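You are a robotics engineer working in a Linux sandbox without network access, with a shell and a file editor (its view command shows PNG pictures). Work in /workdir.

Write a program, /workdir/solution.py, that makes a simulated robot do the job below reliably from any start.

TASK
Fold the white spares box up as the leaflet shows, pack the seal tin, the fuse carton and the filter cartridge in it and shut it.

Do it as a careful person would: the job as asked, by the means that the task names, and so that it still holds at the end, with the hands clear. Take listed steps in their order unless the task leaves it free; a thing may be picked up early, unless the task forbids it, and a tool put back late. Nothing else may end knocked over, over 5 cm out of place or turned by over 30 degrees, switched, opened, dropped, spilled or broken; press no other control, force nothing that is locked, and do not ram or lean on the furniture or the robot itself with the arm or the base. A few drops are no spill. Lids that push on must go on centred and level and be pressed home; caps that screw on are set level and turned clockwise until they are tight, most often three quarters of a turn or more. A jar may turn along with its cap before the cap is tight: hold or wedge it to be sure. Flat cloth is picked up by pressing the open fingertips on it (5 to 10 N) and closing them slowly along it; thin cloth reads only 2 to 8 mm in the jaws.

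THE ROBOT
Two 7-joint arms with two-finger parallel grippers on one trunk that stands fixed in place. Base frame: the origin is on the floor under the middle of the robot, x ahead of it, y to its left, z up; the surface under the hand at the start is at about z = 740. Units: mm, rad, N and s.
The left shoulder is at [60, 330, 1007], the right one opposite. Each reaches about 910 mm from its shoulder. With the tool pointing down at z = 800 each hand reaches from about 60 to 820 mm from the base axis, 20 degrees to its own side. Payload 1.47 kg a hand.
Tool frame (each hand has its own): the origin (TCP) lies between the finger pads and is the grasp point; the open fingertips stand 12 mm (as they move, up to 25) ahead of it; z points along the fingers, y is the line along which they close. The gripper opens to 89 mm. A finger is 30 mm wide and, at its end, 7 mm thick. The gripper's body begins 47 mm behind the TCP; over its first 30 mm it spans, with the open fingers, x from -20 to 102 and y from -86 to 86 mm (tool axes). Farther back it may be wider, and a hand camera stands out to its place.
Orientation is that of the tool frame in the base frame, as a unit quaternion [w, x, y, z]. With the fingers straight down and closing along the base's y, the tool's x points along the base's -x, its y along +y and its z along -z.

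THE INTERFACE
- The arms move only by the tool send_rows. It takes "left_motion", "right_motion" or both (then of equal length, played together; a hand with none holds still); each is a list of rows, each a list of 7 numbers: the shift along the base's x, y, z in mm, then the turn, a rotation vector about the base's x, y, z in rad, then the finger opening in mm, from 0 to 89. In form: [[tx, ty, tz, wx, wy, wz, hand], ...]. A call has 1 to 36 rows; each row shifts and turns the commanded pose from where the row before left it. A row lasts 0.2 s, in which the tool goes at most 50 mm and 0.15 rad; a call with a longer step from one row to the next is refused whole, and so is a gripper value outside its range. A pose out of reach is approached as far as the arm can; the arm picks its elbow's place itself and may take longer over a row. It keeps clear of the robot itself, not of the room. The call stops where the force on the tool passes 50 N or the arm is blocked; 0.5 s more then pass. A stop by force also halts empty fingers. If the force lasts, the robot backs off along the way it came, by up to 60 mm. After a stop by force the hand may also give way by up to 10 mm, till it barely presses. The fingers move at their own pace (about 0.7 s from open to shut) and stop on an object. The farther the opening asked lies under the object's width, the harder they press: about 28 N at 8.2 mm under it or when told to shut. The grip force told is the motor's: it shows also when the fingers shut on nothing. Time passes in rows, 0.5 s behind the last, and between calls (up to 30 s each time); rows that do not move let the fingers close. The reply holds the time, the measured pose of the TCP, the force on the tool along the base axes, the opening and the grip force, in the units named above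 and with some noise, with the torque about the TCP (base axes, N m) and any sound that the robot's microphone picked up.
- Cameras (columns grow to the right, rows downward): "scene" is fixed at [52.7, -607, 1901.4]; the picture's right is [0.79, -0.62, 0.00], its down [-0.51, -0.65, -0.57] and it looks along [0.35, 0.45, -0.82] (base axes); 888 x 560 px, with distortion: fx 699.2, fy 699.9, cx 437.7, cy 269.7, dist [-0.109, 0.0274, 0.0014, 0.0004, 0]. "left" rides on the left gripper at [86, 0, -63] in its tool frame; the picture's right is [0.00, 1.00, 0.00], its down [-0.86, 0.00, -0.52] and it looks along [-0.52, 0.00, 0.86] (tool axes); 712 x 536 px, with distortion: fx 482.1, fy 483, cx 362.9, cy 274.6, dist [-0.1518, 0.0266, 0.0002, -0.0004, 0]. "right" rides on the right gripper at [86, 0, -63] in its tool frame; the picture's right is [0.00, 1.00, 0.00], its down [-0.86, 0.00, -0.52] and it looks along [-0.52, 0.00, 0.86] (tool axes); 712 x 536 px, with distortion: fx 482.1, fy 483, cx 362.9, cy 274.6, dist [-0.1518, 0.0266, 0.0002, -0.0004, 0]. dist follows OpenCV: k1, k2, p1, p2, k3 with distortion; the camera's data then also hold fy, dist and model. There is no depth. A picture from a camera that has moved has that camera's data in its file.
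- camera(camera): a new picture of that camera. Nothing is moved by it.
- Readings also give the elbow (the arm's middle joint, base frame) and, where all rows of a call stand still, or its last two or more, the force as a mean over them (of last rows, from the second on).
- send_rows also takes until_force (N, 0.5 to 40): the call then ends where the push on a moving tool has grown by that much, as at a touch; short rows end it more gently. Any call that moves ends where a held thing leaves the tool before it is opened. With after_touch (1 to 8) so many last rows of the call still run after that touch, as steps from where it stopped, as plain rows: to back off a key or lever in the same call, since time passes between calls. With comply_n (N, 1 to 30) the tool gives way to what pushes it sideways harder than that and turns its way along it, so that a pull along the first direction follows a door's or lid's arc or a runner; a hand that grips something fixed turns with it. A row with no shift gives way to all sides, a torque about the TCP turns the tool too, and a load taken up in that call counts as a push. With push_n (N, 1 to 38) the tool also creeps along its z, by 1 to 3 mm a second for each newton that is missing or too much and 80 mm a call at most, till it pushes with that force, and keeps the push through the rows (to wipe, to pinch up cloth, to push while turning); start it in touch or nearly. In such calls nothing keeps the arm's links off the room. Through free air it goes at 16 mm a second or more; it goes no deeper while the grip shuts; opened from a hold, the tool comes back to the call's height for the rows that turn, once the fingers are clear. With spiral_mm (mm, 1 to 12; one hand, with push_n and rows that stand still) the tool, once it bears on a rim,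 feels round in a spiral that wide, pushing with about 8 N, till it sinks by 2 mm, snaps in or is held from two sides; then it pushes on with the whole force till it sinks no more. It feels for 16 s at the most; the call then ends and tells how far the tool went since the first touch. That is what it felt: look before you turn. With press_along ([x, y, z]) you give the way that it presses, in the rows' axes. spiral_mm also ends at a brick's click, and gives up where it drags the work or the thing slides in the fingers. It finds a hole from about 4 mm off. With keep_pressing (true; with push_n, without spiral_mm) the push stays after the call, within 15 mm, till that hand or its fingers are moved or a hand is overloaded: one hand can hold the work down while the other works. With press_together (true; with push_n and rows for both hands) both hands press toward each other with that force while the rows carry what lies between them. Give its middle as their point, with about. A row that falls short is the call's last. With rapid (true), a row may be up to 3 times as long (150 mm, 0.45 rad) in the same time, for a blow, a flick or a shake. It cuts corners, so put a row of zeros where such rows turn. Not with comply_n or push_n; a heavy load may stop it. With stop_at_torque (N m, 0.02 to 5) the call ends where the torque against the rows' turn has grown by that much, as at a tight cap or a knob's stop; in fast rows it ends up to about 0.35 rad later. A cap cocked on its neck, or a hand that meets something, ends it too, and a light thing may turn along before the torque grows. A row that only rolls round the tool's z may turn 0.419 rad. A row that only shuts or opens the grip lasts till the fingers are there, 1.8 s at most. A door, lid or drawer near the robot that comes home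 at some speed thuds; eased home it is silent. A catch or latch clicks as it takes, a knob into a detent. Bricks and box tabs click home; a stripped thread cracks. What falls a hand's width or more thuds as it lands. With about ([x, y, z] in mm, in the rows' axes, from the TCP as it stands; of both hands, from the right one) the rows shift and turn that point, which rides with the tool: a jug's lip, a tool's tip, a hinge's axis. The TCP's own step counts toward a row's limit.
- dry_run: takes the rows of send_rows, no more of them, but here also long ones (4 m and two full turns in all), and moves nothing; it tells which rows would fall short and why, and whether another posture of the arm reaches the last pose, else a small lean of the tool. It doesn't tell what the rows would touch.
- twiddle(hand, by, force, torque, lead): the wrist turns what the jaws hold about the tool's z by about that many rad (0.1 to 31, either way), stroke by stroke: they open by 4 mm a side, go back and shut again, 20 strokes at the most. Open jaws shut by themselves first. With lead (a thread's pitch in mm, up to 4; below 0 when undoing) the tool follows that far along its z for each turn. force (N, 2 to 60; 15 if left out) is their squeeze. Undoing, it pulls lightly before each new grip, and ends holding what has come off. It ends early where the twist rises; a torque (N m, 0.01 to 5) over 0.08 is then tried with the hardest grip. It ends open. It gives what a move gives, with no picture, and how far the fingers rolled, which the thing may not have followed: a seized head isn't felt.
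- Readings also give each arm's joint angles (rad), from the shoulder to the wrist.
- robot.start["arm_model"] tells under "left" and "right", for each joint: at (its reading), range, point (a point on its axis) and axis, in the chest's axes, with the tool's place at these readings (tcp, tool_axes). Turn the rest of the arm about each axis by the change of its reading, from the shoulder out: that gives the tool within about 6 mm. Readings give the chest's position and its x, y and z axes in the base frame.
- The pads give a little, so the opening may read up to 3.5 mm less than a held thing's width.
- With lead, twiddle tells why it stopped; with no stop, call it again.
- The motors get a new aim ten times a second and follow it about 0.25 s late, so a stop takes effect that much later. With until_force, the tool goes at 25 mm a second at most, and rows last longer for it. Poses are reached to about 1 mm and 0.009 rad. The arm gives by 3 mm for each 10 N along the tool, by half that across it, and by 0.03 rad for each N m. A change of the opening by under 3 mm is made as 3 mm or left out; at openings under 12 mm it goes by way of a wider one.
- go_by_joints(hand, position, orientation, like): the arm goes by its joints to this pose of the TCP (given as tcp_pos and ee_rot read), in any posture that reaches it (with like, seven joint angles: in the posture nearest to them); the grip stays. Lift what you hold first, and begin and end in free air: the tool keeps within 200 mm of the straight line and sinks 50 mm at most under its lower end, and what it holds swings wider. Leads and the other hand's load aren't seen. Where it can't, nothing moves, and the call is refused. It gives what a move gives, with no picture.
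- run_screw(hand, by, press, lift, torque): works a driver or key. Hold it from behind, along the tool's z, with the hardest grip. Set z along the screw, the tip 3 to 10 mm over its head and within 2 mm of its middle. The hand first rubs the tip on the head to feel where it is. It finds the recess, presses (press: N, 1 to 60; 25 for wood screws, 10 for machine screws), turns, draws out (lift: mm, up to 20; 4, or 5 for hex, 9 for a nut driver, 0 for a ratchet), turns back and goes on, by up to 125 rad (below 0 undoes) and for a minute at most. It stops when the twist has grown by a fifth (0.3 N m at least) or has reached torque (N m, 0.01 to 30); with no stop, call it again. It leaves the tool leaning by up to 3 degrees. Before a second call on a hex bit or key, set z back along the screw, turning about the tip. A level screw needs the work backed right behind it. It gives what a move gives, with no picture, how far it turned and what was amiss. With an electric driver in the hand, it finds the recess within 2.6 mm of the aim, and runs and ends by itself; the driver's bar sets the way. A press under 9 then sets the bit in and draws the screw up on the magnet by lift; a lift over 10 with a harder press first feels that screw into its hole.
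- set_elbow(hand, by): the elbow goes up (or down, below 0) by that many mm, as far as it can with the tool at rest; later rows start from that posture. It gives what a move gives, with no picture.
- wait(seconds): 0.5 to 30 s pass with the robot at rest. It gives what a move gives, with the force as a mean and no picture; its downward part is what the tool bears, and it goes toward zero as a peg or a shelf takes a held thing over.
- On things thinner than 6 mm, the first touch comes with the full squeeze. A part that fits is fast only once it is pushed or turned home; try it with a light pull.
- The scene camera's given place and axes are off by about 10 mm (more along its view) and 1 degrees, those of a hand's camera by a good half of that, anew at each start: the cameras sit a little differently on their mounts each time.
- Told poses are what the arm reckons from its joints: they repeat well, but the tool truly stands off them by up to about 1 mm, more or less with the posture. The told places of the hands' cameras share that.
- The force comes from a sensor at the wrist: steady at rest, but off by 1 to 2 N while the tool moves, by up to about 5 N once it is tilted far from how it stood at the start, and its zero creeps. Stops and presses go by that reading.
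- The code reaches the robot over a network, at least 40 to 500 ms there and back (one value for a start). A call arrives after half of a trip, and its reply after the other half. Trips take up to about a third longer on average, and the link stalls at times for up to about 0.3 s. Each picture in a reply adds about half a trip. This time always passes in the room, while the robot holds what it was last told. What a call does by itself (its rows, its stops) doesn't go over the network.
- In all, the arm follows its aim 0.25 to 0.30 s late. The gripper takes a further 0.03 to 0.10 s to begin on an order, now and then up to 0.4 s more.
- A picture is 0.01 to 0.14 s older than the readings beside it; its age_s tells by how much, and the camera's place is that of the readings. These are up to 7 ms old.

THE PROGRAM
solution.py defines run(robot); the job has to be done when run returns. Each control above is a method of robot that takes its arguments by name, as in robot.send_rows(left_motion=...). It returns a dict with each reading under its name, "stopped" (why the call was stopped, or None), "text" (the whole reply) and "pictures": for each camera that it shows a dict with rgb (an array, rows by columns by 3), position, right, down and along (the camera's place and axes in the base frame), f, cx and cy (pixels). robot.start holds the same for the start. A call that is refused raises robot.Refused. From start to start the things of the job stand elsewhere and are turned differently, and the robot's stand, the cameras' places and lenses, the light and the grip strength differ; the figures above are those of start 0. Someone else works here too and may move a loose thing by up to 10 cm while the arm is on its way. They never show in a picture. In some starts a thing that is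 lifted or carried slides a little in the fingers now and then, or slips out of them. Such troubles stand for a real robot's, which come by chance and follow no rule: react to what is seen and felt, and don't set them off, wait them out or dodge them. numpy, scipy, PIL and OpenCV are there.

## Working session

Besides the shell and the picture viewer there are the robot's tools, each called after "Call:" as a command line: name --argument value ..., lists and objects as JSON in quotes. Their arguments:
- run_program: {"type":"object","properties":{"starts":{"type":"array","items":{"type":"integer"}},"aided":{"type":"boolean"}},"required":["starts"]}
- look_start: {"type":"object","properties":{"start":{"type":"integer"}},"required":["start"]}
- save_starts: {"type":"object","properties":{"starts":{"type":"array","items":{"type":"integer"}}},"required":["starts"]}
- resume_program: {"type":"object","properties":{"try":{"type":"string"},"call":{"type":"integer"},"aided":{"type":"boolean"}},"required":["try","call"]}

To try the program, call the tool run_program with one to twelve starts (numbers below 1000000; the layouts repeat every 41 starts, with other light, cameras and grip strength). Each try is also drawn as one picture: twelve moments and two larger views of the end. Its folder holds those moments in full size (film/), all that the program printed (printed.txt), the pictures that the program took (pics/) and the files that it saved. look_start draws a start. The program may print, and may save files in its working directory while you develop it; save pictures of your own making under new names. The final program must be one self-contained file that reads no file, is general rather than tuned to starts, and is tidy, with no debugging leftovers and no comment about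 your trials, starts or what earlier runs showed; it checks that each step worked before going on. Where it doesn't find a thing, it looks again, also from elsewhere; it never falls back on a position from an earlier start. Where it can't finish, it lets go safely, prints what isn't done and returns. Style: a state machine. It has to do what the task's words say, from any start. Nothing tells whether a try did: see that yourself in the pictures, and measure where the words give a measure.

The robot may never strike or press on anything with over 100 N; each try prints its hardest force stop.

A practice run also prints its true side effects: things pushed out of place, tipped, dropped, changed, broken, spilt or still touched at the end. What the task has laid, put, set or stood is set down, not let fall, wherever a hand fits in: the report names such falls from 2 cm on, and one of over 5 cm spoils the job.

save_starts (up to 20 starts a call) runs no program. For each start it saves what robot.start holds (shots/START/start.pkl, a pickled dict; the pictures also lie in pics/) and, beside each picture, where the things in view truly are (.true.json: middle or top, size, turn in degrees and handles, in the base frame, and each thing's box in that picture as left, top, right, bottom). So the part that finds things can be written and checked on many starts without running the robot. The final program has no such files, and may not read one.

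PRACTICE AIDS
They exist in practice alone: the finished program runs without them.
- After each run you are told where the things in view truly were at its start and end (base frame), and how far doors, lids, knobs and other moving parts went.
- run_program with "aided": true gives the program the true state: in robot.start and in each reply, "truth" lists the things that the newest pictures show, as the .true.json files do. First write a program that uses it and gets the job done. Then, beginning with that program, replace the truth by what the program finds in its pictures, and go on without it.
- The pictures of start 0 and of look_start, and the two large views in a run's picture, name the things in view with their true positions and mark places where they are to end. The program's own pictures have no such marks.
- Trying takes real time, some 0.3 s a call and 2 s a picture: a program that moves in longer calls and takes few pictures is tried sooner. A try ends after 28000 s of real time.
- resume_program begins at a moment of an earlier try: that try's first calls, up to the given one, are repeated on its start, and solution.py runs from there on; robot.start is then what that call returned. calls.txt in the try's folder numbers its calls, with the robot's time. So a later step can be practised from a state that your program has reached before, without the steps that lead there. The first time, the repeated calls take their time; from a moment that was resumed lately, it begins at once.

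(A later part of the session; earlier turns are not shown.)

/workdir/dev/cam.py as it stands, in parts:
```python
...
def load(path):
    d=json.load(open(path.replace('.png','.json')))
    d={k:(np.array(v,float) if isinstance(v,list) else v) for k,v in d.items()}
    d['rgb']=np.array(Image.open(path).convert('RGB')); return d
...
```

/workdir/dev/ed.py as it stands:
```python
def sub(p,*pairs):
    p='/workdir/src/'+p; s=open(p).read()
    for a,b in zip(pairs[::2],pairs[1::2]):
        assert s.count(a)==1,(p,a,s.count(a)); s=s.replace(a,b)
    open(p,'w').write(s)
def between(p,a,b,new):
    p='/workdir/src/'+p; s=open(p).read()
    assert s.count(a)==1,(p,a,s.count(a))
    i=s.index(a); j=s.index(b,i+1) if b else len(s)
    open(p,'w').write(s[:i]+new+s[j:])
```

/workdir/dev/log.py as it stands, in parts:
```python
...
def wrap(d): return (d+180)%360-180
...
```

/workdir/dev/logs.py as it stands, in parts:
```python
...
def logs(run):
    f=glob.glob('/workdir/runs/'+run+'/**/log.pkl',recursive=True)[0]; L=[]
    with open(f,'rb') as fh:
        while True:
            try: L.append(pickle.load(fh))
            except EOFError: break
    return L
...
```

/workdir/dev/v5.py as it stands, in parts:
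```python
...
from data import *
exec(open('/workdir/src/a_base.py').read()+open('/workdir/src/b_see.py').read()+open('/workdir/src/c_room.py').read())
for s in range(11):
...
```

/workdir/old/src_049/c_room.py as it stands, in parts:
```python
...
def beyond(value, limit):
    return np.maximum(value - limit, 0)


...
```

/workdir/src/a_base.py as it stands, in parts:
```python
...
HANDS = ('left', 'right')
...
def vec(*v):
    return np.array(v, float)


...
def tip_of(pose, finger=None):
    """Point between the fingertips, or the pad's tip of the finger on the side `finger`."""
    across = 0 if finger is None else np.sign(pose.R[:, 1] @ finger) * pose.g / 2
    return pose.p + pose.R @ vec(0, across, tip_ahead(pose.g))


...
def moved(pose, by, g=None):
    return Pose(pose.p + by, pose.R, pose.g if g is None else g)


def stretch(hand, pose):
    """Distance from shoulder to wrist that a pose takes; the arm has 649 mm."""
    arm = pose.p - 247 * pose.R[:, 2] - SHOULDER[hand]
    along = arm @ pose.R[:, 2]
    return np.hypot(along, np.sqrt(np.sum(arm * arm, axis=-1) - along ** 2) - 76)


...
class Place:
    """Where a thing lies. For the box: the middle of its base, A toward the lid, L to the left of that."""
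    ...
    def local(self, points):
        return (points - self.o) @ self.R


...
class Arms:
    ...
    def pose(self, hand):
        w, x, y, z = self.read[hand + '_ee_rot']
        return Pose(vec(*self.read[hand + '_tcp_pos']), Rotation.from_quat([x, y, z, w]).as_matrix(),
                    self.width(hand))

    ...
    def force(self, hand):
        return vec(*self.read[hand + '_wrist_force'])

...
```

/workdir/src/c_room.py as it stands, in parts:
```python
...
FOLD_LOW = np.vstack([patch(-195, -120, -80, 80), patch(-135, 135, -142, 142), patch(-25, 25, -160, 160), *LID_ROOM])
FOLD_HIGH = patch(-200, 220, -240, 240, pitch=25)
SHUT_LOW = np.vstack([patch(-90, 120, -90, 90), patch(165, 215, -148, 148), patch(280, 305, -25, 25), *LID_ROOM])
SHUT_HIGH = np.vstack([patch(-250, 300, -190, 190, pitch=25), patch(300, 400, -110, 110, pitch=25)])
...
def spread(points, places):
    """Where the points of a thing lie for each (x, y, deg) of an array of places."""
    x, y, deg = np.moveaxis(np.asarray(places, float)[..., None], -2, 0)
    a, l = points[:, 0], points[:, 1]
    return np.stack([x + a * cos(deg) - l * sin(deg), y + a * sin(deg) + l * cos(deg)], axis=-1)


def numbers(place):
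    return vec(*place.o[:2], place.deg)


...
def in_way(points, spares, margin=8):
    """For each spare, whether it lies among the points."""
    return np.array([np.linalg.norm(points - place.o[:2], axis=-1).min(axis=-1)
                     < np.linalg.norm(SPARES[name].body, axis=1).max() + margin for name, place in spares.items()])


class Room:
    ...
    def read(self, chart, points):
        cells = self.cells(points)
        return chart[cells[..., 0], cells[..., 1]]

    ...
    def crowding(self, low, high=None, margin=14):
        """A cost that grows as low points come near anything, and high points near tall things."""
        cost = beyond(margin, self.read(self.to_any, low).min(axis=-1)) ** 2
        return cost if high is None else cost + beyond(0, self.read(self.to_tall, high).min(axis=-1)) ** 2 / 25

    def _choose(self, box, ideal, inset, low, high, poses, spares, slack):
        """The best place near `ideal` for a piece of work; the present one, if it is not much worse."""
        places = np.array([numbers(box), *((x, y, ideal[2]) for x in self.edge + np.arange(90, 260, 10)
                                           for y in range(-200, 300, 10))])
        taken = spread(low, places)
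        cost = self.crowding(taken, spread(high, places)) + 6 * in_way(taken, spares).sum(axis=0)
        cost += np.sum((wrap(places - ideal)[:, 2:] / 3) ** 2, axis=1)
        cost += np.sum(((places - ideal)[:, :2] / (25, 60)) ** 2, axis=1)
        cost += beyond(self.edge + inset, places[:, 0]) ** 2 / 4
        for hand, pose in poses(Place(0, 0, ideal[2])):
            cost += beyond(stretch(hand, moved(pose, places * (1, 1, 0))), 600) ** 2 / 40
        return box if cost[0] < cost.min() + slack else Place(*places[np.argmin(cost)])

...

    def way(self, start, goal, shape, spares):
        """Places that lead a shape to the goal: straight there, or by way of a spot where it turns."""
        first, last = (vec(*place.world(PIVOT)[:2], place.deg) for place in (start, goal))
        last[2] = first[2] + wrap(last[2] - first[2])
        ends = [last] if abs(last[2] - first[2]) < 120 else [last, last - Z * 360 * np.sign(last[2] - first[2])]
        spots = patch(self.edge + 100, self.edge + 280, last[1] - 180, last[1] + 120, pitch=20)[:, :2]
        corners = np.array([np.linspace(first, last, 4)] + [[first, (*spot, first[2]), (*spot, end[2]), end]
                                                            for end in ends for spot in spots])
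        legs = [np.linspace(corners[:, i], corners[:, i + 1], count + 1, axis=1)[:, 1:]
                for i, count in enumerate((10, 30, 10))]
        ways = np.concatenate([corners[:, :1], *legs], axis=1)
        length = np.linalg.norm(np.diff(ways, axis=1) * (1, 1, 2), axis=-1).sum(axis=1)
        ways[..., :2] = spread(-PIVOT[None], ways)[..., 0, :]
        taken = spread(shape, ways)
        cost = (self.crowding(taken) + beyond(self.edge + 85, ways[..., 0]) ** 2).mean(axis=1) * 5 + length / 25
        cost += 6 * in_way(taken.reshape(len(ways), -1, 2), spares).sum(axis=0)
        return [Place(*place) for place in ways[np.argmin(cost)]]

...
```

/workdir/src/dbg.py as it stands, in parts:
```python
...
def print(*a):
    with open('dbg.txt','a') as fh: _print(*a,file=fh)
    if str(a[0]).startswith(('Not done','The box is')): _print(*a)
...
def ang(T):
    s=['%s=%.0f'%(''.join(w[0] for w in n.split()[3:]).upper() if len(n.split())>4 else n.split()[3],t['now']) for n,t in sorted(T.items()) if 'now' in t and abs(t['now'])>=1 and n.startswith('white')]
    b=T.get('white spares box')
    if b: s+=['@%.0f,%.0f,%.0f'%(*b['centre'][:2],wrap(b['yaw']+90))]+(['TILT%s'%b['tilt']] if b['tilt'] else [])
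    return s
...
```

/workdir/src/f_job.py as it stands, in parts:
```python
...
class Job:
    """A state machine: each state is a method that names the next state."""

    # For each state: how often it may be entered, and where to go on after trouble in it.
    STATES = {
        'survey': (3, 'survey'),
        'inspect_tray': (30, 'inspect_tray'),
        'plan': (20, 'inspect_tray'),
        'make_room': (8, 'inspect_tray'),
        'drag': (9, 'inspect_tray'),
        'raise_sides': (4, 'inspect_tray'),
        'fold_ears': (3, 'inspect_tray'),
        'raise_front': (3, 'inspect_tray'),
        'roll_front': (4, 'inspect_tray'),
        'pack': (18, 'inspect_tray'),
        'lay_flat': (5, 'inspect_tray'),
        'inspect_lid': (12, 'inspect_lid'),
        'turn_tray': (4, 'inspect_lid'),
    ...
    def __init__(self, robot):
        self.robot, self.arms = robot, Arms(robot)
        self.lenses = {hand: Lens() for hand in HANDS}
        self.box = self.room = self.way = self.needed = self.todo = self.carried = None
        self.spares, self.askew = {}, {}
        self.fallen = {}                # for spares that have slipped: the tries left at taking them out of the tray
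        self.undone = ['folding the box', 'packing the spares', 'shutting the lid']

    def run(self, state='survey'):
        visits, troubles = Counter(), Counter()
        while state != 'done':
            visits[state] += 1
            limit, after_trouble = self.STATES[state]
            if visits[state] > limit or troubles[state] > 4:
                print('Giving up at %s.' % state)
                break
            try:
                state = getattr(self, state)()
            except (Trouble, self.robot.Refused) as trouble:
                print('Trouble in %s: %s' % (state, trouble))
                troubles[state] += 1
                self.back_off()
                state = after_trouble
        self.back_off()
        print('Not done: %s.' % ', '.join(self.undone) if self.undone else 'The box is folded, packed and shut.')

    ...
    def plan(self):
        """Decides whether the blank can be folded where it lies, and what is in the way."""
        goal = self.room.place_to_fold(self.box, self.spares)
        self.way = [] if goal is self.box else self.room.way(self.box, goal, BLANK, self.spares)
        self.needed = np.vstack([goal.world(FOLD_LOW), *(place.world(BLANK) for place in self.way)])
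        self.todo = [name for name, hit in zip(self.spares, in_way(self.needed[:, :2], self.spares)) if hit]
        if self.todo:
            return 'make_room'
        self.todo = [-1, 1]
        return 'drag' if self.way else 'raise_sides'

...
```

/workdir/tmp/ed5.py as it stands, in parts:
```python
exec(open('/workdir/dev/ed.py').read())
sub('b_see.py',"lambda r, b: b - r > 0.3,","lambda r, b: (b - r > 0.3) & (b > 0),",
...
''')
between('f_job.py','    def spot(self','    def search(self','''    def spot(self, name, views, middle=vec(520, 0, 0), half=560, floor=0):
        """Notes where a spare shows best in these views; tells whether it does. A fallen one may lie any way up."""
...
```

```bash
cd /workdir; cat dev/logs.py; cat > tmp/q.py <<'EOF'
import sys; sys.path.insert(0,'/workdir/dev')
from logs import *
np.set_printoptions(precision=2,suppress=True,linewidth=200)
for run,N in (('070_start13',26),('070_start3',130)):
    L=list(logs(run))
    for n,name,kw,r in L:
        if n in (N-1,N):
            print(run,n,r['stopped'],r['time_s'])
            for h in('left','right'): print(' ',h,np.array(r[h+'_tcp_pos']),np.array(r[h+'_joint angles']),np.array(r[h+'_elbow']),r[h+'_wrist_force'],r[h+'_moment'])
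            if n==N:
                print([k for k in r.keys()])
                for h in('left','right'): print(np.array(kw[h+'_motion'])[::3])
EOF
python tmp/q.py
```

```text
import pickle,glob,numpy as np
from scipy.spatial.transform import Rotation
def logs(run):
    f=glob.glob('/workdir/runs/'+run+'/**/log.pkl',recursive=True)[0]; L=[]
    with open(f,'rb') as fh:
        while True:
            try: L.append(pickle.load(fh))
            except EOFError: break
    return L
def q2R(q): return Rotation.from_quat([*q[1:],q[0]]).as_matrix()
def head(R):
    u=Rotation.align_vectors([[0,0,-1]],[R[:,2]])[0].apply(R[:,0]); return np.degrees(np.arctan2(u[1],u[0]))
070_start13 25 None 51.0
  left [358.9  32.  767.3] [-0.1   0.35  0.84  2.41 -0.52  0.55  0.83] [ 196.9  304.  1270. ] [0.6, -0.1, 11.0] [-0.06, 0.12, 0.0]
  right [ 412.1 -176.6  766.7] [-0.2   0.17  0.58  2.56 -0.22  0.45 -0.21] [ 154.9 -320.  1289. ] [-0.6, -0.5, 11.1] [-0.03, -0.03, 0.02]
070_start13 26 stopped in row 13 (right hand): the force on the tool passed its limit at 50 N (the readings are from after the stop); the commanded pose is now the measured one 54.2
  left [412.3  89.2 767.6] [-0.3   0.38  0.86  2.39 -0.53  0.56  0.38] [ 205.1  333.  1267. ] [0.3, -0.2, 0.2] [-0.03, 0.08, 0.01]
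  right [ 412.9 -126.7  767. ] [-0.04  0.23  0.54  2.47 -0.26  0.49  0.19] [ 171.  -308.  1282.1] [-0.9, -0.3, 1.5] [-0.01, -0.01, 0.0]
['stopped', 'time_s', 'left_tcp_pos', 'left_ee_rot', 'left_wrist_force', 'left_moment', 'left_width', 'left_gripper_force', 'left_joint angles', 'left_elbow', 'right_tcp_pos', 'right_ee_rot', 'right_wrist_force', 'right_moment', 'right_width', 'right_gripper_force', 'right_joint angles', 'right_elbow', "left joints allow a turn about the tool's z of", "right joints allow a turn about the tool's z of", 'chest position', 'chest axes', 'stops so far', 'stopped in row 13 (right hand)', 'truth', 'stack', 'box']
[[ 7.18  8.21  0.    0.    0.01 -0.04  0.  ]
 [ 5.54  5.96  0.    0.    0.   -0.03  0.  ]
 [ 3.77  3.86  0.    0.    0.   -0.02  0.  ]
 [ 3.82  3.78  0.    0.    0.   -0.02  0.  ]
 [ 3.86  3.7   0.    0.    0.   -0.02  0.  ]
 [ 6.5   6.01  0.    0.    0.   -0.03  0.  ]
 [ 5.94  5.18  0.    0.    0.   -0.03  0.  ]
 [ 5.98  5.05  0.    0.    0.   -0.03  0.  ]]
[[ 0.09  6.5   0.    0.    0.01 -0.04  0.  ]
 [ 0.13  5.18  0.    0.    0.   -0.03  0.  ]
 [ 0.13  3.61  0.    0.    0.   -0.02  0.  ]
 [ 0.17  3.71  0.    0.    0.   -0.02  0.  ]
 [ 0.21  3.81  0.    0.    0.   -0.02  0.  ]
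 [ 0.45  6.54  0.    0.    0.   -0.03  0.  ]
 [ 0.55  6.15  0.    0.    0.   -0.03  0.  ]
 [ 0.65  6.29  0.    0.    0.   -0.03  0.  ]]
070_start3 129 None 230.9
  left [549.1 251.8 767.3] [-0.02  0.41  0.18  2.15 -0.13  0.58 -0.07] [ 225.1  324.1 1255. ] [-1.4, 0.7, 10.6] [0.02, 0.1, -0.02]
  right [517.3  37.3 769.1] [ 0.15  0.69  0.59  1.83 -0.62  0.68  0.58] [ 274. -268. 1205.] [-0.3, 0.4, 8.8] [0.0, 0.06, -0.01]
070_start3 130 stopped in row 29 (left hand): the force on the tool passed its limit at 50 N (the readings are from after the stop); the commanded pose is now the measured one 237.2
  left [489.7 270.3 767.4] [-0.03  0.26  0.16  2.38 -0.09  0.5   0.16] [ 185.9  324.9 1277.2] [-0.2, -0.7, 1.4] [-0.02, 0.01, -0.02]
  right [512.9  56.6 769.3] [ 0.13  0.75  0.65  1.78 -0.63  0.72  0.31] [ 283.8 -268.1 1193. ] [-1.5, 0.5, 2.3] [0.03, -0.06, -0.03]
['stopped', 'time_s', 'left_tcp_pos', 'left_ee_rot', 'left_wrist_force', 'left_moment', 'left_width', 'left_gripper_force', 'left_joint angles', 'left_elbow', 'right_tcp_pos', 'right_ee_rot', 'right_wrist_force', 'right_moment', 'right_width', 'right_gripper_force', 'right_joint angles', 'right_elbow', "left joints allow a turn about the tool's z of", "right joints allow a turn about the tool's z of", 'chest position', 'chest axes', 'stops so far', 'stopped in row 29 (left hand)', 'truth', 'stack', 'box']
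[[ -6.81  10.93   0.    -0.     0.     0.     0.  ]
 [ -6.81  10.93   0.     0.     0.     0.     0.  ]
 [ -6.81  10.93   0.     0.     0.     0.     0.  ]
 [ -7.37  10.77   0.     0.     0.     0.     0.  ]
 [ -3.27  -1.23   0.     0.     0.     0.03   0.  ]
 [ -3.16  -1.5    0.     0.     0.     0.03   0.  ]
 [ -3.02  -1.76   0.     0.     0.     0.03   0.  ]
 [  6.2  -12.     0.     0.     0.     0.     0.  ]
 [  6.2  -12.     0.     0.     0.     0.     0.  ]
 [  6.2  -12.     0.     0.     0.     0.     0.  ]]
[[ -6.81  10.93   0.    -0.     0.    -0.     0.  ]
 [ -6.81  10.93   0.     0.     0.     0.     0.  ]
 [ -6.81  10.93   0.     0.     0.     0.     0.  ]
 [ -6.37  10.62   0.    -0.    -0.     0.     0.  ]
 [  2.74  -1.65   0.    -0.    -0.     0.03   0.  ]
 [  2.87  -1.42   0.     0.    -0.     0.03   0.  ]
 [  2.98  -1.18   0.    -0.     0.     0.03   0.  ]
 [  6.2  -12.     0.     0.     0.     0.     0.  ]
 [  6.2  -12.     0.     0.     0.     0.     0.  ]
 [  6.2  -12.     0.     0.     0.     0.     0.  ]]
```

```bash
cd /workdir; cat > tmp/mk_e.py <<'EOF'
import sys; sys.path.insert(0,'/workdir/dev')
from logs import *
run,N=sys.argv[1],int(sys.argv[2])
kw=[k for n,name,k,r in logs(run) if n==N][0]
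open('/workdir/tmp/e.py','w').write('''
KW=%r
@only
def e(self,arms,box):
    for i in range(0,len(KW['left_motion']),%s):
        r=self.robot.send_rows(**{k:v[i:i+%s] for k,v in KW.items()}); arms.read.update(r)
        t=TRUTH['white spares box']; b=Place(*t['centre'][:2],t['yaw']+90)
        print(i,' '.join('%%s %%s f=%%s m=%%s'%%(h[0],np.round(b.local(tip_of(arms.pose(h))),1),np.round(arms.force(h)),r[h+'_moment']) for h in HANDS),ang(TRUTH),r['stopped'] and r['stopped'][:40])
'''%(kw,sys.argv[3],sys.argv[3]))
EOF
python tmp/mk_e.py 070_start13 26 2; X="tmp/x.py tmp/e.py" python dev/res.py 070_start13 25 drag; python - <<'EOF'
import pickle
for r in ('070_start13','070_start3'): print(pickle.load(open('/workdir/runs/%s/room.pkl'%r,'rb'))[1:])
EOF
```

```text
(np.float64(256.0), {'seal tin': array([ 586.86715649, -201.07408388,    0.        ]), 'filter cartridge': array([ 425.96027952, -305.18273111,    0.        ]), 'fuse carton': array([ 481.96603949, -238.37186624,  166.        ])})
(np.float64(356.0), {'seal tin': array([486.99096422, -12.75366723,   0.        ]), 'fuse carton': array([ 529.85370837, -108.8918316 ,  152.        ]), 'filter cartridge': array([ 659.31102774, -117.79218875,    0.        ])})
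```

Call:
resume_program --try "070_start13" --call 25 --aided true

```text
start 13: the program ran to its end; ended at 65 s after 11 calls; force stops 0; side effects: spares box is still touched; spares box right side is still touched; spares box left side is still touched; picture: runs/072_start13/film.png
truly, at the start (base frame, mm): white spares box middle [384.0, -74.0, 741.0], turned -61.0 degrees; seal tin middle [591.0, -199.0, 750.0], turned -12.0 degrees; white spares box inside top [385.0, -73.0, 743.0], turned -61.0 degrees; fuse carton middle [484.0, -237.0, 750.0], turned 165.0 degrees; filter cartridge middle [428.0, -306.0, 750.0], turned -173.0 degrees; white spares box left back ear middle [412.0, 64.0, 741.0], turned to 0.0 degrees (shut 90.0, open 0.0); white spares box back wall middle [465.0, -29.0, 741.0], turned to -0.0 degrees (shut 90.0, open 0.0); white spares box left lid wing middle [497.0, 98.0, 741.0], turned to 0.0 degrees (shut 90.0, open 0.0); white spares box lid middle [541.0, 13.0, 741.0], turned to -0.0 degrees (shut 90.0, open 0.0); white spares box left side middle [332.0, 20.0, 741.0], turned to -0.0 degrees (shut 90.0, open 0.0); white spares box lid flap middle [613.0, 53.0, 741.0], turned to 0.0 degrees (shut 90.0, open 0.0); white spares box right lid wing middle [590.0, -70.0, 741.0], turned to 0.0 degrees (shut 90.0, open 0.0); white spares box right back ear middle [516.0, -123.0, 741.0], turned to 0.0 degrees (shut 90.0, open 0.0); white spares box right side middle [436.0, -168.0, 741.0], turned to -0.0 degrees (shut 90.0, open 0.0); white spares box left front ear middle [251.0, -25.0, 741.0], turned to -0.0 degrees (shut 90.0, open 0.0); white spares box front wall middle [303.0, -119.0, 741.0], turned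 to -0.0 degrees (shut 90.0, open 0.0)
truly, at the end (base frame, mm): white spares box middle [431.0, 20.0, 741.0], turned -85.0 degrees; seal tin middle [591.0, -199.0, 750.0], turned -12.0 degrees; white spares box inside top [433.0, 20.0, 743.0], turned -85.0 degrees; fuse carton middle [484.0, -237.0, 750.0], turned 165.0 degrees; filter cartridge middle [428.0, -306.0, 750.0], turned -173.0 degrees; white spares box right side middle [440.0, -87.0, 741.0], turned to 0.0 degrees (shut 90.0, open 0.0); white spares box left back ear middle [514.0, 135.0, 742.0], turned to 0.6 degrees (shut 90.0, open 0.0); white spares box left side middle [422.0, 127.0, 741.0], turned to -0.1 degrees (shut 90.0, open 0.0); white spares box right front ear middle [348.0, -94.0, 742.0], turned to 0.5 degrees (shut 90.0, open 0.0); white spares box front wall middle [339.0, 13.0, 742.0], turned to 0.0 degrees (shut 90.0, open 0.0); white spares box right back ear middle [532.0, -79.0, 742.0], turned to 0.7 degrees (shut 90.0, open 0.0); white spares box back wall middle [523.0, 28.0, 741.0], turned to 0.0 degrees (shut 90.0, open 0.0); white spares box wall top middle [311.0, 10.0, 742.0], turned to -0.0 degrees (shut 90.0, open 0.0); white spares box left lid wing middle [605.0, 131.0, 742.0], turned to 0.0 degrees (shut 90.0, open 0.0); white spares box left front ear middle [330.0, 119.0, 742.0], turned to 0.5 degrees (shut 90.0, open 0.0); worn seal middle [512.0, 288.0, 745.0], turned 90.0 degrees
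truly, parts that move: white spares box left back ear turns from 90 (shut) to 0 (open) degrees: 0 at the start, 0 to 0.6 on the way, 0.6 at the end; white spares box back wall turns from 90 (shut) to 0 (open) degrees: -0 at the start, -0 to -0 on the way, 0 at the end; white spares box left lid wing turns from 90 (shut) to 0 (open) degrees: 0 at the start, 0 to 0 on the way, 0 at the end; white spares box lid turns from 90 (shut) to 0 (open) degrees: -0 at the start, -0 to -0 on the way, -0 at the end; white spares box left side turns from 90 (shut) to 0 (open) degrees: -0 at the start, -0.1 to -0 on the way, -0.1 at the end; white spares box lid flap turns from 90 (shut) to 0 (open) degrees: 0 at the start, 0 to 0 on the way, 0 at the end; white spares box right lid wing turns from 90 (shut) to 0 (open) degrees: 0 at the start, 0 to 0 on the way, 0 at the end; white spares box right back ear turns from 90 (shut) to 0 (open) degrees: 0 at the start, 0 to 0.8 on the way, 0.7 at the end
```

```bash
cd /workdir; cat runs/072_start13/dbg.txt | cut -c1-220; head -12 runs/070_start13/printed.txt; grep -n "hardest\|stop" runs/070_start13/calls.txt | head
```

```text
0 l [ 32.6 106.4   2.9] f=[-3. -2. 11.] m=[-0.13, 0.11, -0.05] r [ -24.6 -102.2    2.1] f=[ 0. -5. 10.] m=[-0.2, -0.06, 0.01] ['@388,-65,27'] None
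2 l [ 34.2 108.7   2.6] f=[-4. -2. 12.] m=[-0.13, 0.09, -0.03] r [ -23.7 -100.     2.3] f=[-0. -5. 11.] m=[-0.11, -0.01, -0.04] ['@393,-56,24'] None
4 l [ 39.7 110.8   2.8] f=[-4. -2. 12.] m=[-0.17, 0.19, -0.06] r [-23.4 -96.4   2.3] f=[-0. -5. 13.] m=[-0.09, -0.05, -0.06] ['@399,-45,22'] None
6 l [ 41.2 110.8   2.5] f=[-2. -3. 10.] m=[-0.09, 0.08, -0.02] r [-23.3 -95.7   2. ] f=[-2. -5. 14.] m=[-0.18, -0.02, -0.04] ['@402,-38,20'] None
8 l [ 41.6 112.3   2.7] f=[-2. -2. 11.] m=[-0.06, 0.14, 0.05] r [-22.3 -94.2   2.2] f=[-0. -6. 12.] m=[-0.12, -0.01, -0.01] ['@405,-32,18'] None
10 l [ 42.2 113.1   2.6] f=[-2. -3. 11.] m=[-0.09, 0.18, 0.01] r [-20.9 -93.2   2.3] f=[ 0. -5. 11.] m=[-0.11, -0.02, -0.03] ['@408,-25,16'] None
12 l [ 43.4 113.4   2.6] f=[-3. -2. 11.] m=[-0.05, 0.13, 0.04] r [-21.3 -91.7   2.3] f=[-2. -5. 13.] m=[-0.1, 0.1, 0.01] ['@411,-18,14'] None
14 l [ 44.3 114.8   2.8] f=[-4. -3. 12.] m=[-0.1, 0.1, 0.0] r [-21.4 -91.1   2.1] f=[-2. -5. 13.] m=[-0.11, -0.06, -0.03] ['@416,-9,12'] None
16 l [ 47.6 116.3   2.8] f=[-3. -2. 10.] m=[-0.1, 0.11, 0.01] r [-21.6 -87.5   2.3] f=[-2. -4. 12.] m=[-0.02, -0.01, 0.0] ['@421,0,10'] None
18 l [ 47.3 118.    2.8] f=[-3. -4. 10.] m=[-0.14, 0.14, 0.01] r [-20.3 -86.1   2.2] f=[ 1. -4. 11.] m=[-0.09, 0.01, -0.01] ['@426,10,7'] None
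20 l [ 50.8 119.5   2.7] f=[-3. -3. 10.] m=[-0.14, 0.12, -0.01] r [-21.2 -84.1   2.2] f=[-1. -6. 15.] m=[-0.09, 0.03, -0.01] ['@431,20,5'] None
The box is folded, packed and shut.
```

```bash
cd /workdir; cat > tmp/ed1.py <<'EOF'
exec(open('/workdir/dev/ed.py').read())
between('c_room.py','    def _choose(','    def way(','''    def _choose(self, box, ideal, inset, low, high, poses, spares, slack, shunned=(0, 0)):
        """The best place near `ideal` for a piece of work; the present one, if it is not much worse."""
        places = np.array([numbers(box), *((x, y, ideal[2]) for x in self.edge + np.arange(90, 260, 10)
                                           for y in range(-200, 300, 10))])
        taken, depth = spread(low, places), places[:, 0] - self.edge
        cost = self.crowding(taken, spread(high, places)) + 6 * in_way(taken, spares).sum(axis=0)
        cost += np.sum((wrap(places - ideal)[:, 2:] / 3) ** 2, axis=1)
        cost += np.sum(((places - ideal)[:, :2] / (25, 60)) ** 2, axis=1)
        cost += beyond(inset, depth) ** 2 / 4 + 30 * ((depth > shunned[0]) & (depth < shunned[1]))
        for hand, pose in poses(Place(0, 0, ideal[2])):
            cost += beyond(stretch(hand, moved(pose, places * (1, 1, 0))), 600) ** 2 / 40
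        return box if cost[0] < cost.min() + slack else Place(*places[np.argmin(cost)])

    def place_to_fold(self, box, spares, slack):
        """The blank's front edge is kept from lying just at the table's edge, where a finger would hook on that."""
        ideal = vec(max(self.edge + 200, 440), np.clip(box.o[1], 40, 140), 0)
        return self._choose(box, ideal, 145, FOLD_LOW, FOLD_HIGH, fold_poses, spares, slack, (156, 186))

    def place_to_shut(self, box):
        return self._choose(box, vec(455, 20, 90), 150, SHUT_LOW, SHUT_HIGH, shut_poses, {}, 6)

''')
sub('f_job.py',"self.room.place_to_fold(self.box, self.spares)","self.room.place_to_fold(self.box, self.spares, 12 + beyond(self.visits['drag'], 4) ** 2)",
"'drag': (9,","'drag': (14,","'plan': (20,","'plan': (26,","'inspect_tray': (30,","'inspect_tray': (40,",
"        visits, troubles = Counter(), Counter()\n","        troubles = Counter()\n",
"            visits[state] += 1","            self.visits[state] += 1","if visits[state] > limit","if self.visits[state] > limit",
"        self.spares, self.askew = {}, {}\n","        self.spares, self.askew, self.visits = {}, {}, Counter()\n")
EOF
python tmp/ed1.py; python dev/log.py 070_start16 300 345 | cut -c1-200
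```

```text
300 t572 stand_up.fold_over |l 190,-33,13 f=2,-2,3 w13.4   | RLW=172
301 t574 crease.stand_up |l 191,-75,59 f=1,-1,-1 w44.8   | RLW=91
302 t577 crease.travel |l 267,0,27 f=1,-1,-1 w44.8   | RLW=90
303 t578 crease_tuck.lift_flap |l 267,-0,5 f=1,-1,-1 w44.8   | 
304 t580 lift_flap.lower |l 267,0,2 f=1,-1,-1 w44.8 STOP  | 
305 t583 crease_tuck.lift_flap |l 262,0,3 f=2,-2,-1 w45.1 STOP  | 
306 t585 crease_tuck.lift_flap |l 261,-0,2 f=11,0,2 w47.7   | 
307 t588 lift_flap.roll_up |l 246,0,40 f=10,3,5 w47.4   | LF=48 @458,23,90 cart@458,56,13
308 t589 crease_tuck.fold_over |l 262,-0,7 f=1,-1,-1 w44.8   | LF=20
309 t592 crease_tuck.fold_over |l 218,-0,36 f=4,-1,-2 w37.8   | LF=103
310 t594 crease.crease_tuck |l 248,0,76 f=1,-1,-1 w45.1   | LF=51
311 t595 travel.release |r 137,-2,10 f=-0,-1,2 w55.7 STOP  | 
312 t597 travel.release |r 142,-4,33 f=-0,-0,-0 w55.7   | @458,24,90 cart@493,8,13 cart@458,57,13
313 t601 look.travel |l 201,36,346 f=1,-1,-1 w89.0 |r -30,34,346 f=0,-0,0 w86.4   | 
314 t602 look.settle |l 201,35,346 f=1,-1,-1 w89.0   | 
315 t603 look.settle |r -30,34,346 f=-0,-1,0 w86.4   | 
318 t609 raise_lid.travel |l 212,76,62 f=0,-1,-1 w30.1 |r -62,-54,70 f=0,-0,-0 w32.3   | 
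319 t610 raise_lid.pinch_front |r -63,-55,31 f=0,0,-0 w32.3   | 
320 t612 raise_lid.pinch_front |r -62,-55,31 f=-0,0,0 w9.6   | IW=96 @458,25,90 tin@424,12,13 cart@493,11,13 cart@457,59,13
321 t615 raise_lid.swing_lid |l 175,74,23 f=1,-1,-1 w30.1   | @458,26,90 tin@424,13,13 cart@458,59,13
322 t616 raise_lid.swing_lid |l 175,74,23 f=1,-1,-1 w2.9   | cart@494,11,13
323 t622 raise_lid.swing_lid |l 154,74,69 f=0,0,-2 w3.2   | BW=24 IW=98 LBE=82 lid=4 RS=89 WT=82 @457,26,90 tin@423,13,14 cart@493,12,13 cart@457,60,14
324 t623 raise_lid.swing_lid |l 154,74,70 f=1,-1,-1 w30.1   | BW=18 LBE=80 lid=6 @458,26,90 tin@424,13,14 cart@493,11,13 cart@457,59,14
325 t624 raise_lid.swing_lid |l 172,74,127 f=0,-1,-1 w30.1   | RBE=81 @458,25,90 tin@424,12,14 cart@458,59,14
326 t626 unpinch.shift |r -63,-55,30 f=0,0,0 w31.7   | IW=97 tin@424,12,13 cart@494,10,13 cart@458,59,13
327 t627 unpinch.shift |r -63,-55,71 f=0,0,-1 w31.7   | 
328 t632 bring_lid_over.travel |l 274,-1,66 f=1,-1,-1 w0.0 |r -72,0,71 f=-0,0,0 w40.6   | 
329 t633 hold.shift |r -72,0,58 f=-0,-0,0 w40.6   | 
330 t635 hold.press |r -70,-1,50 f=-3,7,21 w41.6   | cart@494,11,13
331 t636 hold.press |r -72,1,51 f=0,-0,0 w39.7 STOP  | @458,26,90 tin@424,13,13
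332 t640 close_lid.bring_lid_over |l 107,1,144 f=1,-1,-1 w0.0   | lid=44 @458,28,90 TILT6 tin@424,15,18 cart@494,13,18 cart@458,60,23
333 t643 close_lid.bring_lid_over |l 128,1,11 f=1,-1,-1 w0.0   | BW=33 LBE=84 lid=32 RBE=84 @459,24,90 tin@424,12,13 cart@494,10,13 cart@458,58,13
334 t646 close_lid.bring_lid_over |l 72,1,35 f=3,-1,-2 w0.0   | BW=87 LBE=89 lid=23 RBE=89 TILT1 tin@425,12,14 cart@494,10,14 cart@459,58,15
335 t651 close_lid.bring_lid_over |l 29,-6,98 f=27,2,19 w0.0   | BW=91 FW=91 IW=96 LBE=108 LFE=91 lid=10 RBE=108 RFE=91 WT=83 @466,11,89 TILT30 tin@429,-22,28 cart@502,-26,27 cart@467,10,48
336 t654 close_lid.bring_lid_over |l 46,-0,69 f=4,-2,0 w73.0   | BW=90 FW=90 LBE=90 LFE=90 lid=14 RBE=90 RFE=90 @463,16,91 TILT23 tin@428,-20,25 cart@501,-21,24 cart@464,16,40
337 t655 tuck_in.release |r -83,-3,72 f=0,-0,0 w39.7 STOP  | BW=61 LBE=87 lid=23 @462,-61,90 tin@425,-95,13 cart@499,-97,13 cart@463,-57,13
338 t656 tuck_in.release |r -83,-3,72 f=0,0,1 w39.7   | BW=59 @462,-69,90 tin@426,-102,13 cart@499,-105,13 cart@464,-64,13
339 t658 tuck_lid.tuck_in |r -127,-1,112 f=-0,-0,-0 w39.7   | BW=58 lid=24 LF=40 RBE=87 tin@426,-103,13 cart@464,-65,13
340 t660 tuck_lid.tuck_in |l 38,1,59 f=1,-1,-1 w69.4   | BW=60 lid=25 @462,-71,90 tin@425,-104,13 cart@499,-107,13 cart@464,-66,13
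341 t663 tuck_lid.tuck_in |r -62,-1,77 f=-0,0,0 w39.7   | @462,-72,90 tin@426,-105,13 cart@499,-108,13 cart@464,-67,13
342 t665 tuck_lid.tuck_in |l 38,1,44 f=1,-1,-1 w69.4 |r -65,-1,56 f=1,-0,-0 w39.7   | BW=57 @462,-74,90 tin@426,-107,13 cart@499,-110,13 cart@464,-69,13
343 t667 tuck_lid.tuck_in |r -95,-1,97 f=0,-0,0 w39.7   | @462,-75,90 tin@426,-108,13 cart@464,-70,13
344 t668 tuck_lid.press_lid |l 37,1,35 f=1,-1,-1 w69.4   | BW=55 @462,-76,90 tin@426,-109,13 cart@499,-112,13 cart@464,-71,13
345 t670 tuck_lid.press_lid |r -57,-1,73 f=-1,-0,4 w39.7   | BW=43 LBE=85 LF=70 RBE=85 @459,-109,88 tin@421,-140,13 cart@495,-145,13 cart@460,-104,13
```

```bash
cd /workdir; python dev/log.py 070_start13 395 418 | cut -c1-200; grep -A14 "^raise_lid" runs/070_start16/dbg.txt | cut -c1-200;  grep -B3 "^raise_lid" runs/0{63,70}*/dbg.txt | cut -c1-200
```

```text
395 t775 look.settle |l 200,36,347 f=1,1,1 w88.8   | 
396 t776 look.settle |r -31,34,346 f=0,-1,-0 w88.8   | 
399 t782 raise_lid.travel |l 213,75,62 f=1,1,-0 w30.4 |r -61,-55,70 f=-0,-1,0 w32.0   | 
400 t784 raise_lid.pinch_front |r -63,-55,31 f=-0,-1,0 w32.0   | 
401 t786 raise_lid.pinch_front |r -63,-55,31 f=-1,-1,1 w9.6   | FW=90 IW=94 @461,-58,88 tin@426,-72,13 cart@461,-23,13 cart@494,-74,13
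402 t788 raise_lid.swing_lid |l 174,74,22 f=1,1,0 w30.4   | 
403 t790 raise_lid.swing_lid |l 175,75,22 f=0,1,-0 w2.6   | LLW=90 tin@426,-71,13
404 t796 raise_lid.swing_lid |l 154,75,69 f=1,1,-1 w2.6   | BW=28 lid=-2 RS=89 WT=86 @461,-58,89 cart@495,-74,13
405 t797 raise_lid.swing_lid |l 153,76,69 f=1,1,-0 w30.0   | BW=19 LLW=89 lid=-1 @462,-58,88 tin@427,-71,13 cart@462,-23,13
406 t799 raise_lid.swing_lid |l 172,75,126 f=1,1,-0 w30.0   | 
407 t800 unpinch.shift |r -63,-56,31 f=-0,-0,0 w31.7   | FW=89
408 t802 unpinch.shift |r -63,-55,71 f=-0,-1,1 w31.7   | 
409 t806 bring_lid_over.travel |l 273,-0,65 f=1,1,-0 w0.0 |r -73,-1,71 f=1,-1,0 w40.3   | 
410 t808 hold.shift |r -72,-0,58 f=0,-2,-0 w40.3   | 
411 t810 hold.press |r -72,-3,50 f=-3,3,21 w41.2   | FW=90 RFE=91
412 t811 hold.press |r -73,-2,50 f=-1,1,22 w41.6   | RFE=90
413 t812 hold.press |r -74,-1,49 f=0,-2,19 w41.6   | 
414 t814 close_lid.bring_lid_over |l 231,-2,49 f=1,2,1 w0.0 STOP  | WT=85 @463,-61,88 tin@428,-75,13 cart@463,-26,13 cart@496,-78,13
415 t816 let_go.shift |l 232,-2,75 f=1,1,-1 w0.0   | lid=3
416 t817 let_go.release |r -72,-7,71 f=1,-2,-1 w39.3   | @463,-62,88 cart@463,-27,13
417 t818 let_go.shift |r -72,-7,74 f=1,-2,-0 w39.3   | FW=89 lid=2
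418 t823 back_off.travel |l 476,94,360 f=1,0,1 w88.4 |r -364,73,359 f=0,-0,0 w88.8   | 
raise_lid #327 t627  BW=18 IW=97 lid=6 RBE=81 RS=89 WT=82 @458,25,90
close_lid #336 t654  BW=90 IW=96 LBE=90 lid=14 RBE=90 WT=83 @463,16,91 TILT23
tuck_lid #349 t678  BW=45 LBE=86 lid=22 LF=59 RBE=86 @459,-109,88
inspect_shut #354 t684 err -0,1,0.8 
Trouble in inspect_shut: the box is not where it was left
inspect_shut #364 t697 err -0,-2,0.1 
close_lid #373 t724  BW=90 IW=95 LBE=90 lid=21 LF=58 RBE=90 WT=84 @465,-121,87 TILT15
tuck_lid #386 t747  BW=46 LBE=86 lid=22 LF=62 RBE=86 @461,-214,88
inspect_shut #391 t754 err -1,-1,0.5 BW=47
Trouble in inspect_shut: the box is not where it was left
inspect_shut #401 t770 err -0,-0,0.4 
close_lid #410 t796  BW=90 LBE=90 lid=55 RBE=90
tuck_lid #425 t823  BW=87 FW=89 LBE=89 LLW=89 lid=87 LF=91 RBE=89 @461,-215,88
inspect_shut #432 t834 err -0,-1,0.4 
The box is folded, packed and shut.
runs/063_start2/dbg.txt-inspect_lid #230 t423 err 1,2,0.1 
runs/063_start2/dbg.txt-crease #261 t490  LLW=89 LF=50 RLW=90 @458,21,90
runs/063_start2/dbg.txt-inspect_lid #268 t499 err 0,1,0.5 
runs/063_start2/dbg.txt:raise_lid #278 t521  BW=19 FW=90 IW=95 lid=3 WT=84 @458,23,90
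--
runs/063_start5/dbg.txt-inspect_lid #286 t561 err -0,1,-0.1 @455,-8,91
runs/063_start5/dbg.txt-crease #299 t590  LBE=81 LLW=89 @456,-8,90
runs/063_start5/dbg.txt-inspect_lid #306 t599 err -1,1,0.1 @456,-9,90
runs/063_start5/dbg.txt:raise_lid #316 t622  BW=18 FW=89 IW=94 LBE=82 LS=89 lid=8 RS=89 WT=85 @455,-6,91
--
runs/070_start13/dbg.txt-inspect_lid #374 t727 err -1,1,0.4 FW=89
runs/070_start13/dbg.txt-crease #391 t767  LLW=89 @462,-60,88
runs/070_start13/dbg.txt-inspect_lid #398 t776 err -1,1,0.6 @461,-60,88
runs/070_start13/dbg.txt:raise_lid #408 t802  BW=19 IW=94 lid=-1 RS=89 WT=86 @462,-58,88
--
runs/070_start16/dbg.txt-inspect_lid #273 t513 err 0,-0,-0.1 
runs/070_start16/dbg.txt-crease #310 t594  LLW=90 LF=51 RLW=90 @458,23,90
runs/070_start16/dbg.txt-inspect_lid #317 t603 err -1,-0,0.1 @458,24,90
runs/070_start16/dbg.txt:raise_lid #327 t627  BW=18 IW=97 lid=6 RBE=81 RS=89 WT=82 @458,25,90
--
runs/070_start22/dbg.txt-inspect_lid #348 t658 err -1,1,-0.3 
runs/070_start22/dbg.txt-crease #365 t692  LLW=89 @458,22,89
runs/070_start22/dbg.txt-inspect_lid #372 t701 err -1,1,-0.0 @458,21,89
runs/070_start22/dbg.txt:raise_lid #382 t723  BW=19 FW=90 IW=94 lid=4 RBE=81 WT=85 @458,24,89
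```

```bash
cd /workdir; cat > tmp/q.py <<'EOF'
import sys; sys.path.insert(0,'/workdir/dev')
from logs import *
import glob
np.set_printoptions(precision=1,suppress=True,linewidth=200)
for d in sorted(glob.glob('/workdir/runs/063*')+glob.glob('/workdir/runs/070*')+glob.glob('/workdir/runs/05[2-9]*')):
    run=d.split('/')[-1]
    try: L=list(logs(run))
    except Exception: continue
    for n,name,kw,r in L:
        if kw.get('keep_pressing'):
            h='left' if 'left_motion' in kw else 'right'
            if r['stopped'] or r[h+'_wrist_force'][2]<0.6*kw['push_n']: print(run,n,r['stack'][-3:],kw['push_n'],r[h+'_wrist_force'],str(r['stopped'])[:150])
EOF
python tmp/q.py; python dev/log.py 070_start16 365 373 | cut -c1-200; python dev/log.py 070_start16 402 425 | cut -c1-200
```

```text
052_start0 126 ['roll_front', 'hold_sides', 'press'] 13 [0.0, -0.5, 7.3] None
052_start0 155 ['roll_front', 'hold_sides', 'press'] 13 [-0.3, -0.3, 7.0] None
052_start0 213 ['roll_front', 'hold_sides', 'press'] 13 [-0.3, -0.9, 4.5] None
052_start1 146 ['roll_front', 'hold_sides', 'press'] 13 [1.3, 0.7, 7.4] None
052_start1 224 ['roll_front', 'hold_sides', 'press'] 13 [1.3, 1.2, 6.7] None
052_start2 178 ['roll_front', 'hold_sides', 'press'] 13 [-0.7, -0.3, 7.5] None
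052_start4 160 ['roll_front', 'hold_sides', 'press'] 13 [0.4, 0.7, 7.2] None
052_start4 179 ['roll_front', 'hold_sides', 'press'] 13 [0.5, -0.1, 6.0] None
052_start4 382 ['bring_lid_over', 'hold', 'press'] 20 [0.3, 0.2, -0.6] None
052_start4 404 ['bring_lid_over', 'hold', 'press'] 20 [0.1, -0.1, -0.6] None
053_start0 28 ['roll_front', 'hold_sides', 'press'] 13 [-0.3, -1.1, 0.5] None
054_start0 4 ['e', 'hold_sides', 'press'] 13 [-0.6, -0.3, 7.7] None
063_start0 126 ['roll_front', 'hold_sides', 'press'] 13 [-0.3, 0.0, 7.4] None
063_start2 159 ['roll_front', 'hold_sides', 'press'] 13 [-0.2, 0.2, 7.0] None
063_start5 161 ['roll_front', 'hold_sides', 'press'] 13 [0.2, 1.1, 5.7] None
063_start9 169 ['roll_front', 'hold_sides', 'press'] 13 [-0.6, 1.2, 7.0] None
070_start13 57 ['slide_blank', 'hold', 'press'] 10 [2.5, 1.5, 5.8] None
070_start13 263 ['roll_front', 'hold_sides', 'press'] 13 [-0.6, 0.8, 7.6] None
070_start16 204 ['roll_front', 'hold_sides', 'press'] 13 [1.2, 0.8, 2.4] None
070_start16 331 ['bring_lid_over', 'hold', 'press'] 22 [0.4, 0.1, 0.4] stopped in row 3 (right hand): the held thing left the tool; the commanded pose is now the measured one
070_start16 368 ['bring_lid_over', 'hold', 'press'] 22 [-0.5, -0.3, 1.4] stopped in row 3 (right hand): the held thing left the tool; the commanded pose is now the measured one
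070_start20 119 ['slide_blank', 'hold', 'press'] 10 [2.7, 2.0, 5.4] None
070_start20 374 ['roll_front', 'hold_sides', 'press'] 13 [0.5, -0.5, 6.1] None
070_start22 215 ['roll_front', 'hold_sides', 'press'] 13 [0.6, -1.1, 6.8] None
365 t702 bring_lid_over.travel |l 274,1,66 f=1,-0,-1 w0.0 |r -71,0,71 f=0,-0,-0 w40.0   | 
366 t703 hold.shift |r -72,-0,59 f=0,-0,0 w40.0   | 
367 t705 hold.press |r -71,-1,50 f=-1,6,22 w41.6   | 
368 t706 hold.press |r -72,1,50 f=-0,0,1 w39.7 STOP  | WT=84 @459,-108,88 tin@421,-139,13 cart@495,-144,13 cart@461,-103,13
369 t710 close_lid.bring_lid_over |l 107,1,143 f=1,-0,-1 w0.0   | lid=26 LF=58 @459,-109,88 cart@495,-145,13
370 t713 close_lid.bring_lid_over |l 129,0,10 f=1,-1,-1 w0.0   | BW=46 lid=23
371 t717 close_lid.bring_lid_over |l 73,0,34 f=3,-1,-1 w0.0   | BW=88 LBE=90 RBE=90 @459,-110,88 TILT1 tin@421,-141,13 cart@495,-146,13 cart@461,-105,14
372 t721 close_lid.bring_lid_over |l 30,-8,97 f=27,2,17 w0.0   | BW=91 FW=91 IW=95 LBE=113 LFE=91 lid=7 RBE=113 RFE=91 @467,-124,86 TILT26 tin@427,-156,26 cart@502,-163,25 cart@468,-125,43
373 t724 close_lid.bring_lid_over |l 47,-2,69 f=4,-2,1 w72.3   | BW=90 FW=90 LBE=90 LFE=90 lid=21 RBE=90 RFE=90 @465,-121,87 TILT15 tin@426,-154,21 cart@501,-160,20 cart@466,-120,30
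402 t774 bring_lid_over.travel |l 274,-1,66 f=1,-1,-1 w0.0 |r -73,-0,72 f=-0,0,0 w40.0   | 
403 t776 hold.shift |r -72,-0,59 f=0,-0,0 w40.0   | 
404 t778 hold.press |r -73,-2,50 f=0,5,22 w41.9   | 
405 t779 hold.press |r -73,-1,50 f=0,1,20 w40.6   | 
406 t783 close_lid.bring_lid_over |l 107,0,143 f=1,-1,-1 w0.0   | lid=25 TILT1 cart@463,-209,14
407 t786 close_lid.bring_lid_over |l 128,0,10 f=1,-1,-1 w0.0   | BW=48 lid=23 tin@423,-245,13 cart@463,-209,13
408 t789 close_lid.bring_lid_over |l 73,0,34 f=3,-0,-0 w0.0   | BW=88 LBE=89 lid=22 RBE=89
409 t793 close_lid.bring_lid_over |l 16,0,87 f=3,-1,0 w0.0   | BW=90 LBE=90 lid=57 TILT1 cart@463,-210,14
410 t796 close_lid.bring_lid_over |l 46,0,67 f=0,-0,1 w70.4   | lid=55 RBE=90 cart@463,-209,13
411 t798 tuck_in.release |r -82,1,53 f=0,-0,-0 w39.0 STOP  | lid=56
412 t799 tuck_in.release |r -88,-4,72 f=0,0,0 w38.7   | lid=55
413 t801 tuck_lid.tuck_in |r -127,-0,111 f=0,-0,-0 w38.7   | tin@423,-246,13 cart@498,-251,13 cart@463,-210,13
414 t802 tuck_lid.tuck_in |l 39,0,60 f=1,-0,1 w70.4   | lid=63 @461,-217,88 tin@423,-249,13 cart@498,-254,13 cart@463,-213,13
415 t805 tuck_lid.tuck_in |r -62,0,77 f=-2,0,1 w39.0   | BW=85 LBE=89 lid=70 LF=106 RBE=89 @461,-215,89 tin@423,-247,13 cart@498,-251,13 cart@463,-211,13
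416 t807 tuck_lid.tuck_in |l 40,-1,48 f=3,-0,3 w71.7 |r -65,0,56 f=-2,-0,-0 w39.0   | BW=86 LLW=89 lid=79 LF=105 @461,-213,89 tin@423,-245,13 cart@498,-250,13 cart@463,-209,13
417 t809 tuck_lid.tuck_in |r -94,-0,96 f=1,-0,-0 w38.7   | FW=89 LF=94 @461,-214,89 tin@423,-246,13 cart@498,-251,13 cart@463,-210,13
418 t811 tuck_lid.press_lid |l 38,0,39 f=1,-1,1 w71.0 STOP  | BW=87 lid=87 LF=91 @461,-215,89 tin@422,-247,13 cart@462,-211,13
419 t812 tuck_lid.press_lid |l 38,0,38 f=1,1,4 w71.0   | lid=86 LF=92
420 t814 tuck_lid.press_lid |r -56,0,72 f=0,-0,0 w38.7   | lid=87 LF=91 @461,-215,88 cart@463,-211,13
421 t815 press_lid.lower |r -56,-0,67 f=0,0,2 w39.0 STOP  | tin@423,-247,13
422 t817 press_lid.lower |r -57,-1,67 f=1,2,4 w39.0 STOP  | cart@498,-252,13
423 t819 press_lid.shift |l 69,-0,68 f=0,-1,-1 w70.1   | tin@422,-247,13
424 t821 press_lid.shift |r -57,0,76 f=-0,-1,-0 w38.7   | cart@462,-211,13
425 t823 tuck_lid.press_lid |l 109,1,199 f=1,-1,-1 w70.1 |r -97,-1,206 f=-0,-0,-0 w38.7   | 
```

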